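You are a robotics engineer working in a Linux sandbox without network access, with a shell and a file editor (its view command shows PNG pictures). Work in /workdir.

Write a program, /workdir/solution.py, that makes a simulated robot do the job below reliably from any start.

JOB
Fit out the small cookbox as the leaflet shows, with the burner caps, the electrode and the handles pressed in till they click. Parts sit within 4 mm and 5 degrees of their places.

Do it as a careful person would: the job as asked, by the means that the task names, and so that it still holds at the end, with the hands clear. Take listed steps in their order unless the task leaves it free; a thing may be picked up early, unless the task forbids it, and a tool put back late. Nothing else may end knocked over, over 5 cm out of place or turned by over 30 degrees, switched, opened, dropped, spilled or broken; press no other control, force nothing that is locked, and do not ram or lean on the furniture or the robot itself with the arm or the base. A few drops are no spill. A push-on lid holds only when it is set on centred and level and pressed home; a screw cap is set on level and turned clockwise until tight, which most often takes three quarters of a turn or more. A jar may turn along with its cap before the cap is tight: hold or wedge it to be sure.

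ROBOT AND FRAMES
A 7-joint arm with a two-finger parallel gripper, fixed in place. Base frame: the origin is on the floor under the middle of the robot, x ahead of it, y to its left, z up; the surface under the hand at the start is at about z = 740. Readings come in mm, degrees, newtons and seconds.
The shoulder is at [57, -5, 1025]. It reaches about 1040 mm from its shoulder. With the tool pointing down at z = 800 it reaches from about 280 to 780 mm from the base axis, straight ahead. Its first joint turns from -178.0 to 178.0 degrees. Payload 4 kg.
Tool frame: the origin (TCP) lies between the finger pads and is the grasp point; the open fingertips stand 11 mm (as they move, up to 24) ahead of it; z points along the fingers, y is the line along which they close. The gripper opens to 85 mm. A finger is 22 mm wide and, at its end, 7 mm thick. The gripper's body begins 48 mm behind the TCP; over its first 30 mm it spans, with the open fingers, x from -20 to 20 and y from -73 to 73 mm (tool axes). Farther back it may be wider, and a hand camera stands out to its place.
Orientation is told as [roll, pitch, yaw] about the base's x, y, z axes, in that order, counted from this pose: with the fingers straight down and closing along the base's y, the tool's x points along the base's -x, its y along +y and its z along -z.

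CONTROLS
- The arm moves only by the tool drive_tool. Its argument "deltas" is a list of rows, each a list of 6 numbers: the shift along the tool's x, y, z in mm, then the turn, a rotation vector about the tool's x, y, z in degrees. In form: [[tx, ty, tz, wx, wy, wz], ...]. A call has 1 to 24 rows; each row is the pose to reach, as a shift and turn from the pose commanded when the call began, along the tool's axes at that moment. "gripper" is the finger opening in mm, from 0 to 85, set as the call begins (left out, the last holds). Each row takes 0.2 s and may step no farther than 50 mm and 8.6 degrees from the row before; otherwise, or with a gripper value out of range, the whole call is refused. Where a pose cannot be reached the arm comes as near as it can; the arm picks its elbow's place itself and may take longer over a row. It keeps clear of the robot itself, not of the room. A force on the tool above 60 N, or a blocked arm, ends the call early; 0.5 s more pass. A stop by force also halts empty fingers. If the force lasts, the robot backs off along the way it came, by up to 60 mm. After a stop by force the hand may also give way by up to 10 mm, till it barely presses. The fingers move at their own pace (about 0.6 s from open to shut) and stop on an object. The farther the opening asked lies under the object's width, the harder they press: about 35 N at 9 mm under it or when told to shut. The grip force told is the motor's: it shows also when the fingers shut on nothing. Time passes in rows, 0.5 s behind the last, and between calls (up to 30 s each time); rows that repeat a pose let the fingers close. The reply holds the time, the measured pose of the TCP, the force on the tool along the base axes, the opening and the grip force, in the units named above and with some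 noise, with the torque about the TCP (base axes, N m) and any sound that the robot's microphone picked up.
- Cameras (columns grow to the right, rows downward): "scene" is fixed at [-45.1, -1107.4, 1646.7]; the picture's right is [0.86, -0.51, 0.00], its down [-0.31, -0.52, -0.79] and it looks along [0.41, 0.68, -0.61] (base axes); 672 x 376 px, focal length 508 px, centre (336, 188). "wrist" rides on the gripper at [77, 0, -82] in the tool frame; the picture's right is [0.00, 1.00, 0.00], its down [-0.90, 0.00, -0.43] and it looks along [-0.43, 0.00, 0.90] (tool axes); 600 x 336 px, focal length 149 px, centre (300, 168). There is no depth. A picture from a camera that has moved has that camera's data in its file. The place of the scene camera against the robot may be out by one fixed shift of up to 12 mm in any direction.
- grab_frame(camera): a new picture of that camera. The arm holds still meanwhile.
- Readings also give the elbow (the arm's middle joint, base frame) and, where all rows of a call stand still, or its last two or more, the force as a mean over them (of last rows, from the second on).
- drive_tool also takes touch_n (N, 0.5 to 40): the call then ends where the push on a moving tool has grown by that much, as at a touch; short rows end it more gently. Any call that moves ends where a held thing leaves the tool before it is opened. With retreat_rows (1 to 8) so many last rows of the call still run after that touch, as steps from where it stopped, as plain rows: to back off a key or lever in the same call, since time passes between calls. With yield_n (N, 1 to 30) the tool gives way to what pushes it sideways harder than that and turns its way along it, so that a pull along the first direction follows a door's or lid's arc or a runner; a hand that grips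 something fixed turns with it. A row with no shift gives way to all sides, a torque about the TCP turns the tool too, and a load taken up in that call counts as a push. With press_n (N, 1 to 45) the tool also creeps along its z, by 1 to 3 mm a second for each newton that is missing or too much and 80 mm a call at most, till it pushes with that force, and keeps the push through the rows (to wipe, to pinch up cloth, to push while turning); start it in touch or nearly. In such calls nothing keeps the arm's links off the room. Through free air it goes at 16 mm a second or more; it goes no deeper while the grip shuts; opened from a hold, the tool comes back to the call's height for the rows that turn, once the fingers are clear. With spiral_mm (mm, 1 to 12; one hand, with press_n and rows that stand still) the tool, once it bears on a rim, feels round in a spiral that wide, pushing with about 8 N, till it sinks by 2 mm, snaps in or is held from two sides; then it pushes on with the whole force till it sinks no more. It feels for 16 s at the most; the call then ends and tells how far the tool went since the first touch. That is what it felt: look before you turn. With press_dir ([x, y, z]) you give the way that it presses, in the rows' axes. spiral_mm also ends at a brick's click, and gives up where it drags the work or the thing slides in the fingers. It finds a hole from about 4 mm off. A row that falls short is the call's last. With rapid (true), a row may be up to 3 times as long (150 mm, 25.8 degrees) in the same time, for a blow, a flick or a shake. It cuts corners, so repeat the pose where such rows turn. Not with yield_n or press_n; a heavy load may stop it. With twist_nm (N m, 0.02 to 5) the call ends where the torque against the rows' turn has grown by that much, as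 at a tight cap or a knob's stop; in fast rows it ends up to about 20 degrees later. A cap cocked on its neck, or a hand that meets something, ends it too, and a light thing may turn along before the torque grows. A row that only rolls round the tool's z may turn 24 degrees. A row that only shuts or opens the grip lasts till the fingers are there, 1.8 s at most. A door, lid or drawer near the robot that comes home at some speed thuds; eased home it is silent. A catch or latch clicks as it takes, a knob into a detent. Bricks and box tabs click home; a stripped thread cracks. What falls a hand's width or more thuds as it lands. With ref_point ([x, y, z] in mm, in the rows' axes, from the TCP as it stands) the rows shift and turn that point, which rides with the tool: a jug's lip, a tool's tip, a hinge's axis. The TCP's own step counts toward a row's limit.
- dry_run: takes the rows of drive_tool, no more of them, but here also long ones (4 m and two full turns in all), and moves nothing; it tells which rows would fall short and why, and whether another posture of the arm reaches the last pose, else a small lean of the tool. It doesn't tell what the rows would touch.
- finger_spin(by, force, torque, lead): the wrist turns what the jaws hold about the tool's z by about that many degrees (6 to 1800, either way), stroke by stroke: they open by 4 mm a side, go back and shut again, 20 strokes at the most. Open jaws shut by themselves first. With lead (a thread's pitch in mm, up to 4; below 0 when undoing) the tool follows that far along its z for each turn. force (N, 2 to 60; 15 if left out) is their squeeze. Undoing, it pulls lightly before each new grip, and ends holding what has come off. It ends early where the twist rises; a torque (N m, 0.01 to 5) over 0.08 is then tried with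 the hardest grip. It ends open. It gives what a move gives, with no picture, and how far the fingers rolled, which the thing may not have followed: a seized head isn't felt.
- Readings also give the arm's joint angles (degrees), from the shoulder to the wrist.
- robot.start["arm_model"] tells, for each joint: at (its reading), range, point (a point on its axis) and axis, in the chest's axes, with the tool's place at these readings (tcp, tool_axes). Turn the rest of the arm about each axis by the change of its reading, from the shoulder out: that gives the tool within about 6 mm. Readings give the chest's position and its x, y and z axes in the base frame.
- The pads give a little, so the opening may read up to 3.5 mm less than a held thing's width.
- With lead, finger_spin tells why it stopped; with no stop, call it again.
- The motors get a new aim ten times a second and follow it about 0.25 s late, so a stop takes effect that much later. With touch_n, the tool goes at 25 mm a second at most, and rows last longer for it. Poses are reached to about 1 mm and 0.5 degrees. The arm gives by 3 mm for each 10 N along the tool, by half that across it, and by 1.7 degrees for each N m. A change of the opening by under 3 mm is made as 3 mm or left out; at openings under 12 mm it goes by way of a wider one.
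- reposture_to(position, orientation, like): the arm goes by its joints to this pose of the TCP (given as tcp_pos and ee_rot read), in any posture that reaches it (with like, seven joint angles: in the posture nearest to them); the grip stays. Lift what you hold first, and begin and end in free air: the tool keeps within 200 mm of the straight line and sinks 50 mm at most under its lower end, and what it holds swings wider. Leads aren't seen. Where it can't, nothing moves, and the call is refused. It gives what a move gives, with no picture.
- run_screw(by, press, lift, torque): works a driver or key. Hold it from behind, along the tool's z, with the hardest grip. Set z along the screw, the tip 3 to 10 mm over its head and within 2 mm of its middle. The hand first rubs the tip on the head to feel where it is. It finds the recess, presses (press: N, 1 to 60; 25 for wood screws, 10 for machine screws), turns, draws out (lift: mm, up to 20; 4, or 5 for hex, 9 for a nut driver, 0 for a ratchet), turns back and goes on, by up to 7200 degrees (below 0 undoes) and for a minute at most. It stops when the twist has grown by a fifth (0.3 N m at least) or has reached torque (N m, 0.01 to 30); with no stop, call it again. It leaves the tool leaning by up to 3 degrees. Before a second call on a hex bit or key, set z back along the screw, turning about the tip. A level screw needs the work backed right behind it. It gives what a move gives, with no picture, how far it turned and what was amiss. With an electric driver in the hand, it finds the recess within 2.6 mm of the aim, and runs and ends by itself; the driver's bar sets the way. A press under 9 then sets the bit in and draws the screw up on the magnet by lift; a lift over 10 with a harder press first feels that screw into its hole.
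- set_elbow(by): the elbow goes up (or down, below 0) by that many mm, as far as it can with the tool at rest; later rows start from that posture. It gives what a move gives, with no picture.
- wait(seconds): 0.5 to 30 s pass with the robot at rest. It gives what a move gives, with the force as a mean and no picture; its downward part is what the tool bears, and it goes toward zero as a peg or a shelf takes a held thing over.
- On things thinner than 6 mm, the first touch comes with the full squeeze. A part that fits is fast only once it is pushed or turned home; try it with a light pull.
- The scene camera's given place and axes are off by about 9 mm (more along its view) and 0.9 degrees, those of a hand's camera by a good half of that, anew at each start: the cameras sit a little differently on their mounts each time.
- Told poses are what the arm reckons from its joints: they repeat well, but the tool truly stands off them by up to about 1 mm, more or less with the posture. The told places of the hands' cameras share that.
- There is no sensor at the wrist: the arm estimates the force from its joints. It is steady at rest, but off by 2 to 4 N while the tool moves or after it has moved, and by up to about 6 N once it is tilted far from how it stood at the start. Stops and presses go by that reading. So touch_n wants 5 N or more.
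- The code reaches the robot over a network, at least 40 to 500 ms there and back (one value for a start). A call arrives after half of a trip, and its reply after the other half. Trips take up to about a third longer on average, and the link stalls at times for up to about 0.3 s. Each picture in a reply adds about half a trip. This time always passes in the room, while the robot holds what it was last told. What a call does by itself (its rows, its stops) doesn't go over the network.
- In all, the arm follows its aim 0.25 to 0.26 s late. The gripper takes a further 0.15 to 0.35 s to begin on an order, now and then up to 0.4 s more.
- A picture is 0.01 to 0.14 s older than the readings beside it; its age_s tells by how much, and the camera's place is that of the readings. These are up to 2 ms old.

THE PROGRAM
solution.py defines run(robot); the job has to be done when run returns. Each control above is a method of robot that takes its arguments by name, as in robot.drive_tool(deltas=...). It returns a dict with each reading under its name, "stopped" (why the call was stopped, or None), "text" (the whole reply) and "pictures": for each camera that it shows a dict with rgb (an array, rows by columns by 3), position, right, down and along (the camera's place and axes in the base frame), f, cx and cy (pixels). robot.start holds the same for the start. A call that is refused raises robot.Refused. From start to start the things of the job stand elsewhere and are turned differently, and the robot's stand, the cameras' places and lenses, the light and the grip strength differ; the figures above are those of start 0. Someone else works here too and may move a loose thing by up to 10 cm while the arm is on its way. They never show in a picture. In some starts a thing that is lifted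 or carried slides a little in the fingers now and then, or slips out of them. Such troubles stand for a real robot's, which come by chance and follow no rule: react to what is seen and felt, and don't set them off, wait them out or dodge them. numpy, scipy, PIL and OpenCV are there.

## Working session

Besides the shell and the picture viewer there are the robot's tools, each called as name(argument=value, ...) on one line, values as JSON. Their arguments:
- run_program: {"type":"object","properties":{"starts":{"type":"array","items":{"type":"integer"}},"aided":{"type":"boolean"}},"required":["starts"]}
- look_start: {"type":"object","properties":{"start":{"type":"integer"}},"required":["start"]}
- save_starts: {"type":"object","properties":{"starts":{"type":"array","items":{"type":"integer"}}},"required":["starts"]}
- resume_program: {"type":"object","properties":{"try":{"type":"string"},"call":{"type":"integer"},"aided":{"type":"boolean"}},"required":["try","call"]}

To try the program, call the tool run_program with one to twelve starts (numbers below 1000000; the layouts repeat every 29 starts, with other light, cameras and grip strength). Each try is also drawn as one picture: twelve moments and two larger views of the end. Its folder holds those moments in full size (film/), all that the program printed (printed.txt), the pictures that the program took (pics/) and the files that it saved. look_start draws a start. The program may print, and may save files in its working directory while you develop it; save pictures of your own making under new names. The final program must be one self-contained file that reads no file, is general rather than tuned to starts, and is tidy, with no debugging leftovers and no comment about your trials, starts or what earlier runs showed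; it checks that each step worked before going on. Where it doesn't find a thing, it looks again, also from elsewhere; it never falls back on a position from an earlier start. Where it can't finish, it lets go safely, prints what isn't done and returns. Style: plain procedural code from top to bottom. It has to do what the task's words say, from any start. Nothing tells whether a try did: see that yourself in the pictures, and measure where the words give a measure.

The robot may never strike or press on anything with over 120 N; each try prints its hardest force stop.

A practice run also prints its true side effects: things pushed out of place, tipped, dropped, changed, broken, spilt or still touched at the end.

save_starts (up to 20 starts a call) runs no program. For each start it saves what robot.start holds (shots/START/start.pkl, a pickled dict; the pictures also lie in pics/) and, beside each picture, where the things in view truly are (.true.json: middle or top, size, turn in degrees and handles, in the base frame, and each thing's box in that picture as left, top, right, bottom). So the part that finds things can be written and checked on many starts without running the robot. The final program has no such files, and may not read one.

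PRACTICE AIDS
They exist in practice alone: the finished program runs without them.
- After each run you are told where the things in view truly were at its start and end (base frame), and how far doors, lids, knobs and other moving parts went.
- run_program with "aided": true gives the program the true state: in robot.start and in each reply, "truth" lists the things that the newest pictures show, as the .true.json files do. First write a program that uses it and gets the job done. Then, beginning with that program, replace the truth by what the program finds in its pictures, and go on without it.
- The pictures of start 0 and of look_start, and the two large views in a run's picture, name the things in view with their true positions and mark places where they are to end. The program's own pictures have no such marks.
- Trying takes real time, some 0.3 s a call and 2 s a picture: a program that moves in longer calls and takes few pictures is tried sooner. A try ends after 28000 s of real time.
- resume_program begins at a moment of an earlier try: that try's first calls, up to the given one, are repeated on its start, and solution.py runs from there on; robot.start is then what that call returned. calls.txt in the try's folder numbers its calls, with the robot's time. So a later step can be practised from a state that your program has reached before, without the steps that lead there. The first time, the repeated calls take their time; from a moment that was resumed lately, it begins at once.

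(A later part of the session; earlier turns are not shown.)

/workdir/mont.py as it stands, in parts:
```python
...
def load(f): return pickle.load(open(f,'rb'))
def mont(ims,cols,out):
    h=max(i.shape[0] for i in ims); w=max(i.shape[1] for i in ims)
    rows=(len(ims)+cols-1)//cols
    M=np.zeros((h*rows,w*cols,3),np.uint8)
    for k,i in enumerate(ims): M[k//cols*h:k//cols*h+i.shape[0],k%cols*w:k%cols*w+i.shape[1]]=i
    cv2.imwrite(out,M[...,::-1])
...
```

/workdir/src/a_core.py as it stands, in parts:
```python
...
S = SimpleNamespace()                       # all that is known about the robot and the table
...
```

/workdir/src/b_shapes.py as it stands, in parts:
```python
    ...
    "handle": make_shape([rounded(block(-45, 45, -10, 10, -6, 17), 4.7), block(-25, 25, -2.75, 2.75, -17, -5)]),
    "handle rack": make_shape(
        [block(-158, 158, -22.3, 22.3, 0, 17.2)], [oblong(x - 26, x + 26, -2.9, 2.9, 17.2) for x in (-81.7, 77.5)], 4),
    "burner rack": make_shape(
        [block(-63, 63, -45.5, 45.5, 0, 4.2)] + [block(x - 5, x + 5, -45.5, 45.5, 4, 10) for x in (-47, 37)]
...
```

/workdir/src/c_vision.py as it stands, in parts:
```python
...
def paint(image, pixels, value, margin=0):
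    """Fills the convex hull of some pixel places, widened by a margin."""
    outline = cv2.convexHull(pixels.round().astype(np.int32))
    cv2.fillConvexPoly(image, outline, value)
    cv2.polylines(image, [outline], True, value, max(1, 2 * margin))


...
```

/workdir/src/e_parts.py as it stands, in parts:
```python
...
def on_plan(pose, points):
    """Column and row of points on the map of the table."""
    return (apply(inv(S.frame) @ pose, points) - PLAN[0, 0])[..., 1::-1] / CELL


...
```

```bash
cd /workdir && cat ed.py off.py t1.py t2.py det.sh collect.py
```

```text
import glob
def rep(a,b,n=1):
    hits=[f for f in sorted(glob.glob('/workdir/src/*.py')) if a in open(f).read()]
    assert len(hits)>=1,('missing',a[:80])
    tot=sum(open(f).read().count(a) for f in hits)
    assert n==0 or tot==n,('count',tot,a[:80])
    for f in hits:
        s=open(f).read(); open(f,'w').write(s.replace(a,b))
def fn(text,after=None):
    import re
    text=text.strip('\n'); name=re.search(r'^def (\w+)',text,re.M).group(1)
    for f in sorted(glob.glob('/workdir/src/*.py')):
        s=open(f).read(); m=re.search(r'^(@\w+\n)?def %s\(.*?\n\n\n'%(after or name),s,re.M|re.S)
        if m:
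            open(f,'w').write(s[:m.end() if after else m.start()]+text+'\n\n\n'+s[m.end():]); return
    raise SystemExit('no fn '+name)
def rm(name):
    import re
    for f in sorted(glob.glob('/workdir/src/*.py')):
        s=open(f).read(); m=re.search(r'^(@\w+\n)?def %s\(.*?\n\n\n'%name,s,re.M|re.S)
        if m: open(f,'w').write(s[:m.start()]+s[m.end():]); return
    raise SystemExit('no fn '+name)
import glob,pickle,time,sys
from mont import load,mont,up
for f_ in sorted(glob.glob('/workdir/src/*.py')): exec(compile(open(f_).read(),f_,'exec'))
np.set_printoptions(suppress=True,precision=2,linewidth=200)
S.shoulder=np.array([60,0,1025.]); S.mount=np.eye(4); S.table=740.
def views_of(D):
    V=[]
    for p in D:
        S.tool=p['tool']; S.gap=p['gap']; v=make_view(p); v.raw=p['rgb']; v.tag=p.get('tag'); mask_hand(v,10); V.append(v)
    return V
def over(v,things,f=2,gain=1.3,crop=None,hand=True):
    a=np.clip(up(v.raw,f)*gain,0,255).astype(np.uint8)
    for t in things:
        i=shown_edges(t,v,[o for o in things if o is not t],False)
        if len(i):
            for x,y in ((project(v,apply(t.pose,t.shape.points[i]))+.5)*f).astype(int): a[y,x]=(0,255,0)
    if hand: a[cv2.morphologyEx(cv2.resize(v.clear,None,fx=f,fy=f),cv2.MORPH_GRADIENT,np.ones((2,2)))>0]=(255,0,255)
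    if crop is not None:
        c=((project(v,crop[0])+.5)*f).astype(int); w,h=crop[1:]; x=int(np.clip(c[0]-w//2,0,a.shape[1]-w)); y=int(np.clip(c[1]-h//2,0,a.shape[0]-h)); a=a[y:y+h,x:x+w]
    return a
RUNS={int(f.split('start')[1].split('/')[0]):f for f in sorted(glob.glob('/workdir/runs/01[12]_start*/views.pkl'))}
RUNS=dict(sorted(RUNS.items()))
BOX=[b for _,b in load('/workdir/boxes.pkl')]
KN={'short burner':'burner','burner cap':'cap','crossover tube':'tube','spark electrode':'electrode','short heat tent':'tent','small grate':'grate','carry handle':'handle','small cookbox':'box'}
def truths(D):
    T={}
    for p in D:
        for t in p['truth']:
            if t['name'] in KN and not any(k[0]==t['name'] and norm(np.subtract(k[1],t['centre']))<4 for k in T): T[t['name'],tuple(t['centre'])]=dict(t,kind=KN[t['name']])
    return list(T.values())
def ready(s):
    D=load(RUNS[s]); S.mount,S.table_colour,B,S.camera=load('/workdir/cal.pkl')[s]; V=views_of(D)
    for v in V: mask_hand(v)
    S.box=make_thing('box',B); S.things=[S.box]; S.table=B[2,3]
    return V,truths(D)
def as_old(v,frame):
    L=inv(frame)@v.told@S.mount
    return dict(rgb=v.raw,position=L[:3,3],right=L[:3,0],down=L[:3,1],along=L[:3,2],f=v.focal,cx=300,cy=168)
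def tpose(t):
    return shift(*t['centre'])@turn(z=t['yaw']+{'tube':0}.get(t['kind'],90))
from off import *
C={}
rng=np.random.default_rng(int(sys.argv[1]) if len(sys.argv)>1 else 0)
for s,f in RUNS.items():
    D=load(f); S.mount=np.eye(4); V=views_of(D); B=BOX[s]
    pts=apply(B,[(x,y,0) for x in range(-200,100,10) for y in range(-450,450,10) if abs(y)>200])
    box=make_thing('box',B@shift(*rng.uniform(-12,12,2),0)@turn(z=rng.uniform(-4,4))); t=time.time()
    S.table_colour=np.percentile(np.concatenate([sample(v.rgb,project(v,pts))[in_sight(v,pts,[box])] for v in V[:9]]),65,axis=0)
    a=calibrate_on_fingers(V[:9]); m0=between(np.eye(4),S.mount)
    for v in V: mask_hand(v)
    scan(box,V[3:9],around(box.pose,x=(18,3),y=(18,3),yaw=(6,1.5))); e0=between(B,box.pose)[[0,1,5]]
    scan(box,V[3:9],around(box.pose,x=(7.5,1.5),y=(7.5,1.5),yaw=(2.8,.7)),outline=False); e1=between(B,box.pose)[[0,1,5]]
    c=fit(box,V[3:9],(20,20,3,.001,.001,5),(3,2,2,1.5,1.5),trust=.3)
    print(s,np.array([a,c]),e0,e1,between(B,box.pose)[[0,1,2,5]],m0,between(np.eye(4),S.mount),'%.1f'%(time.time()-t))
    C[s]=(S.mount,S.table_colour,box.pose,S.camera)
pickle.dump(C,open('cal.pkl','wb')); print(S.camera)
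from off import *
R={}
for s in ([int(a) for a in sys.argv[2:]] or RUNS):
    V,T=ready(s); S.things=[]; S.frame=S.box.pose; S.mistaken={}; t0=time.time()
    map_table(V[3:]); update_things(V[3:]); out=[]; t1=time.time()-t0
    for k in KINDS:
        o=[]
        for th in [t for t in S.things if t.kind==k]:
            c=[t for t in T if t['kind']==k]; x=''
            if c:
                vs=best_views(th,V[3:]); study(th,vs)
                t=min(c,key=lambda t:norm(t['centre']-th.pose[:3,3])); e=norm(t['centre']-th.pose[:3,3]); a=np.degrees(np.arccos(np.clip(th.pose[2,2],-1,1)))-t.get('tilt',0)
                if k in('burner','tube'): x='~%d'%(1000*slot_roll(th,vs)[1])
            else: e=norm((inv(S.frame)@th.pose)[:2,3]-((-223,0) if k[0]=='h' else (-193.3,326))); a=0
            o.append(('%.1f'%(th.score)+x+('' if e<3 and abs(a)<4 else '[%.0f,%.0f]'%(e,a)) if e<25 else 'x%.1f'%(th.score)))
        out.append(k[:2]+('R' if 'rack' in k else '')+' '+','.join(o))
    print(s,'|'.join(out),'%.0fs'%t1,flush=True); R[s]=([(t.kind,t.pose) for t in S.things],S.top,S.tall.astype(np.int16))
pickle.dump(R,open(sys.argv[1],'wb'))
export OMP_NUM_THREADS=1 OPENBLAS_NUM_THREADS=1; python t2.py /tmp/a.pkl 0 1 2 3 4 5 6 7 8 9 10 11 > /tmp/a.txt & python t2.py /tmp/b.pkl 13 14 15 17 19 20 22 23 24 25 26 27 > /tmp/b.txt; wait; cat /tmp/a.txt /tmp/b.txt
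import pickle
def go(goal, **o):
    path=swing(S.aim,goal); full=[]; a=S.aim
    for p in path: full+=line(a,p); a=p
    ok=drive(full,**o)
    if not ok: print(S.reply['text'])
def vp(target,dist,spin=0,out=0,side=0):
    az,r=bearing(target)
    return shift(*target)@turn(z=az)@turn(side,-out,0)@turn(z=180+spin)@DOWN@shift(-77,0,81-dist)
BOXES=pickle.load(open('/workdir/boxes.pkl','rb'))
def run(robot):
    S.robot=robot; S.heard=''; read(robot.start); S.shoulder=np.array([60,0,1025.])
    D=[]
    def keep(r,tag):
        p=dict(r['pictures']['wrist']); p.update(tool=S.tool,gap=S.gap,tag=tag,truth=r.get('truth')); D.append(p)
    def snap(tag): keep(robot.grab_frame(camera='wrist'),tag)
    keep(robot.start,'start')
    B=min(BOXES,key=lambda b:norm(b[0]-S.tool[:3,3]))[1]
    az,r=bearing(S.tool[:3,3])
    for da,sp in((0,80),(0,0)):
        go(vp(apply(shift(60,0,0)@turn(z=az+da),[520,0,740]),400,sp,12)); snap('high')
    c=apply(B,[0,0,50])
    for d,sp,out,side in((270,0,0,0),(220,70,0,15),(210,150,0,0),(220,0,25,0),(210,-150,0,0),(220,-70,0,-15)):
        go(vp(c,d,sp,out,side)@shift(35,0,0)); snap('cal')
    for x,y in((-190,0),(-180,-230),(-170,-440),(90,-440),(60,-250),(60,250),(110,440),(-170,480),(-200,340),(-180,180)):
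        t=apply(B,[x,y,0]); az,r=bearing(t)
        go(vp(t,245,0,np.clip((r-660)/8,0,28)+np.clip((r-310)/4,-20,0))@shift(20,0,0),gripper=0); snap('sur')
    pickle.dump(D,open('views.pkl','wb'))
```

View /workdir/start0/pics/000_scene.png

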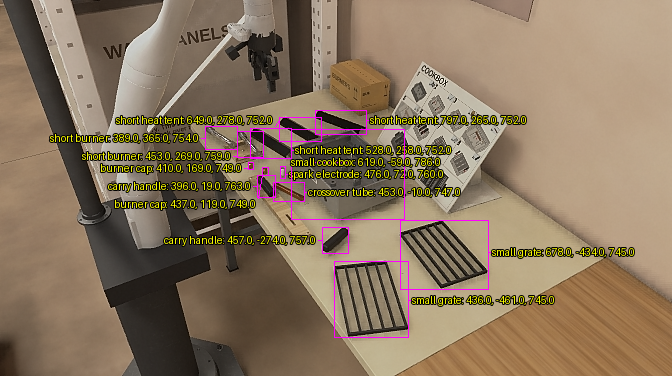

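```bash
cd /workdir && cat exp.py exph.py mont.py; ls runs; ls runs/008_start9 runs/011_start3; ls shots | head -40
```

```text
def find(name,near):
    T=S['robot'].grab_frame(camera='wrist')['truth']+S['robot'].grab_frame(camera='scene')['truth']
    T=[t for t in T if name in t['name']]
    t=min(T,key=lambda t:np.linalg.norm(np.array(t['centre'][:2])-near[:2])); print('  truth',name,t['centre'],t['yaw'],t['tilt'],t['foot_top_z']); return np.array(t['centre']),t['yaw']
def tip(g): return np.sqrt(57.5**2-(g/2-5.7)**2)-33
def drag(at,R,gap,d,extra):
    p=np.array(at)-R[:,2]*tip(gap)
    move([*p[:2],880],R,gripper=gap); move(p+[0,0,15],R); move(p-[0,0,10],R,touch_n=5,step=2); say('touch %s'%p)
    p=S['p']-[0,0,extra]; move(p,R,hold=2); say('loaded'); move(S['p']+[*d,0],R,step=8); say('dragged'); move([*S['p'][:2],880],R)
def run(robot):
    init(robot)
    travel([500,0,950],-180)
    c,y=find('tube',[511,91]); R=travel([*c[:2],900],y+90)
    drag(c+[0,0,7],R,50,[-18,-4],1)
    c,y=find('tube',c)
    travel([600,200,900],-160)
    c,y=find('tent',[799,359]); R=rz(y+90)@ry(25)@R0
    u=rz(y+90)[:,0]
    drag(c+u*40+[0,0,5],R,24,[-50,30],1)
    c,y=find('tent',c)
    R=rz(y+90)@ry(15)@rx(15)@R0
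    drag(c+[0,0,5],R,24,[-30,40],1)
    c,y=find('tent',c)
    move([600,200,900],rz(-160)@R0)
    # standing handle into the bracket
    c,y=find('handle',[408,-184]); R=travel([*c[:2],900],y+90,gripper=36)
    move(c+[0,0,50],R); move(c+[0,0,31],R,touch_n=8); move(gripper=0,hold=2); say('shut'); move([*c[:2],900],R)
    d=np.array([669.4,-58.6-155.2,823+31]); R=travel([*d[:2],900],180); move(d+[0,0,20],R); move(d-[0,0,4],R,touch_n=6,step=2); say('touch %s'%d)
    move(gripper=30,hold=2); move(d+[0,0,25],R); find('handle',d); move(gripper=0,hold=3); move(d,R,touch_n=6,step=2); say('top')
    note(robot.drive_tool(deltas=[[0]*6]*10,press_n=30)); say('press'); move(d+[0,0,50],R); find('handle',d); find('box',d)
    # lying handle
    c,y=find('handle',[518,-7]); R=travel([*c[:2],900],y)
    drag(c+[0,0,10],R,50,[-18,-3],1)
    c,y=find('handle',c); snap('lying')
    travel([*c[:2],900],y-90,gripper=46); R=rz(y-90)@ry(50)@R0
    p=c+[0,0,3]-R[:,2]*20; move([*p[:2],900],R); say('tilt'); move(p+[0,0,90],R); move(p,R,touch_n=8); say('down %s'%p); move(gripper=0,hold=2); say('shut')
    move([*p[:2],900],R); snap('held'); find('handle',c)
def say(tag):
    r=S['r']; extra=[l for l in r['text'].split('\n') if l.split(':')[0] not in ('t','tcp_pos','ee_rot','ft_force','ft_torque','finger_gap','finger_force','joint angles','elbow','chest position','chest axes',"joints allow a turn about the tool's z of")]
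    print(tag,r['t'],r['tcp_pos'],r['ee_rot'],'F',r['ft_force'],'gap',r['finger_gap'],r['finger_force'],extra)
def az(p): return np.degrees(np.arctan2(p[1],p[0]-60))
def travel(p,yaw,**kw):
    y0=np.degrees(np.arctan2(-S['R'][1,0],-S['R'][0,0]))
    y0=S.get('yaw',0)+(y0-S.get('yaw',0)+180)%360-180
    yaw=az(p)-180+(yaw-az(p))%360-180
    n=int(abs(yaw-y0)//150+1); p0=S['p']
    for i in range(1,n+1): move(p0+(np.array(p)-p0)*i/n,rz(y0+(yaw-y0)*i/n)@R0,**kw)
    S['yaw']=yaw
    return rz(yaw)@R0
def exact(p,R):
    for i in range(4):
        move(p,R); e=np.linalg.norm(S['p']-p); print('   err',(S['p']-p).round(1),Rot.from_matrix(S['R']@R.T).as_rotvec(degrees=True).round(1))
        if e<.35: break
import sys,pickle,cv2,numpy as np
def load(f): return pickle.load(open(f,'rb'))
def mont(ims,cols,out):
    h=max(i.shape[0] for i in ims); w=max(i.shape[1] for i in ims)
    rows=(len(ims)+cols-1)//cols
    M=np.zeros((h*rows,w*cols,3),np.uint8)
    for k,i in enumerate(ims): M[k//cols*h:k//cols*h+i.shape[0],k%cols*w:k%cols*w+i.shape[1]]=i
    cv2.imwrite(out,M[...,::-1])
def up(a,f): return cv2.resize(a,None,fx=f,fy=f,interpolation=cv2.INTER_CUBIC)
003_start1
004_start27
005_start27
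006_start27
007_start2
008_start9
009_start11
010_start1
010_start10
010_start15
010_start3
011_start0
011_start1
011_start10
011_start11
011_start2
011_start3
011_start4
011_start5
011_start6
011_start7
011_start8
011_start9
012_start13
012_start14
012_start15
012_start17
012_start19
012_start20
012_start22
012_start23
012_start24
012_start25
012_start26
012_start27
runs/008_start9:
calls.txt
d0.pkl
d1.pkl
d10.pkl
d11.pkl
d12.pkl
d2.pkl
d3.pkl
d4.pkl
d5.pkl
d6.pkl
d7.pkl
d8.pkl
d9.pkl
film
film.png
g0.pkl
g1.pkl
g10.pkl
g11.pkl
g12.pkl
g2.pkl
g3.pkl
g4.pkl
g5.pkl
g6.pkl
g7.pkl
g8.pkl
g9.pkl
h0.pkl
h1.pkl
h10.pkl
h11.pkl
h12.pkl
h2.pkl
h3.pkl
h4.pkl
h5.pkl
h6.pkl
h7.pkl
h8.pkl
h9.pkl
n0.pkl
n1.pkl
n10.pkl
n11.pkl
n12.pkl
n2.pkl
n3.pkl
n4.pkl
n5.pkl
n6.pkl
n7.pkl
n8.pkl
n9.pkl
o0.pkl
o1.pkl
o10.pkl
o11.pkl
o12.pkl
o2.pkl
o3.pkl
o4.pkl
o5.pkl
o6.pkl
o7.pkl
o8.pkl
o9.pkl
p0.pkl
p1.pkl
p10.pkl
p11.pkl
p12.pkl
p2.pkl
p3.pkl
p4.pkl
p5.pkl
p6.pkl
p7.pkl
p8.pkl
p9.pkl
pics
printed.txt
q0.pkl
q1.pkl
q10.pkl
q11.pkl
q12.pkl
q2.pkl
q3.pkl
q4.pkl
q5.pkl
q6.pkl
q7.pkl
q8.pkl
q9.pkl
s0.pkl
solution.py

runs/011_start3:
calls.txt
film
film.png
pics
printed.txt
solution.py
views.pkl
0
1
10
11
12
13
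14
15
16
17
18
19
2
20
21
22
23
24
25
26
27
28
3
4
5
6
7
8
9
```

```bash
cd /workdir && ls -la /tmp/a.pkl /tmp/b.pkl && cp /tmp/a.pkl det_a.pkl && cp /tmp/b.pkl det_b.pkl && cat > lay.py <<'E'
from off import *
R={**load('det_a.pkl'),**load('det_b.pkl')}
COL=dict(grate=(40,40,40),tent=(80,80,160),burner=(150,150,150),handle=(200,0,0),tube=(220,120,40),cap=(200,170,0),electrode=(0,160,255),box=(110,140,110))
COL['handle rack']=COL['burner rack']=(230,200,150)
ims=[]
for s,(T,top,tall) in R.items():
    B=load('cal.pkl')[s][2]; S.frame=B
    im=np.full((*top.shape,3),255,np.uint8); im[top==0]=220; im[tall>0]=(255,200,255)
    for k,p in sorted(T+[('box',B)],key=lambda t:'rack' not in t[0]):
        for so in SHAPES[k].solids: paint(im,on_plan(p,so),COL[k])
    c=on_plan(np.eye(4),[60,0,740]).astype(int)
    for r in (250,720): cv2.circle(im,(int(c[0]),int(c[1])),r//2,(0,200,0),1)
    im=np.ascontiguousarray(im[::-1,::-1][60:380,30:-30]); cv2.putText(im,str(s),(5,25),0,.9,(0,0,0),2); ims.append(im)
mont(ims[:12],3,'v/lay1.png'); mont(ims[12:],3,'v/lay2.png')
E
python lay.py
```

```text
-rw-r--r-- 1 agent agent 10312416 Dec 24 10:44 /tmp/a.pkl
-rw-r--r-- 1 agent agent 10312416 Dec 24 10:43 /tmp/b.pkl
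```

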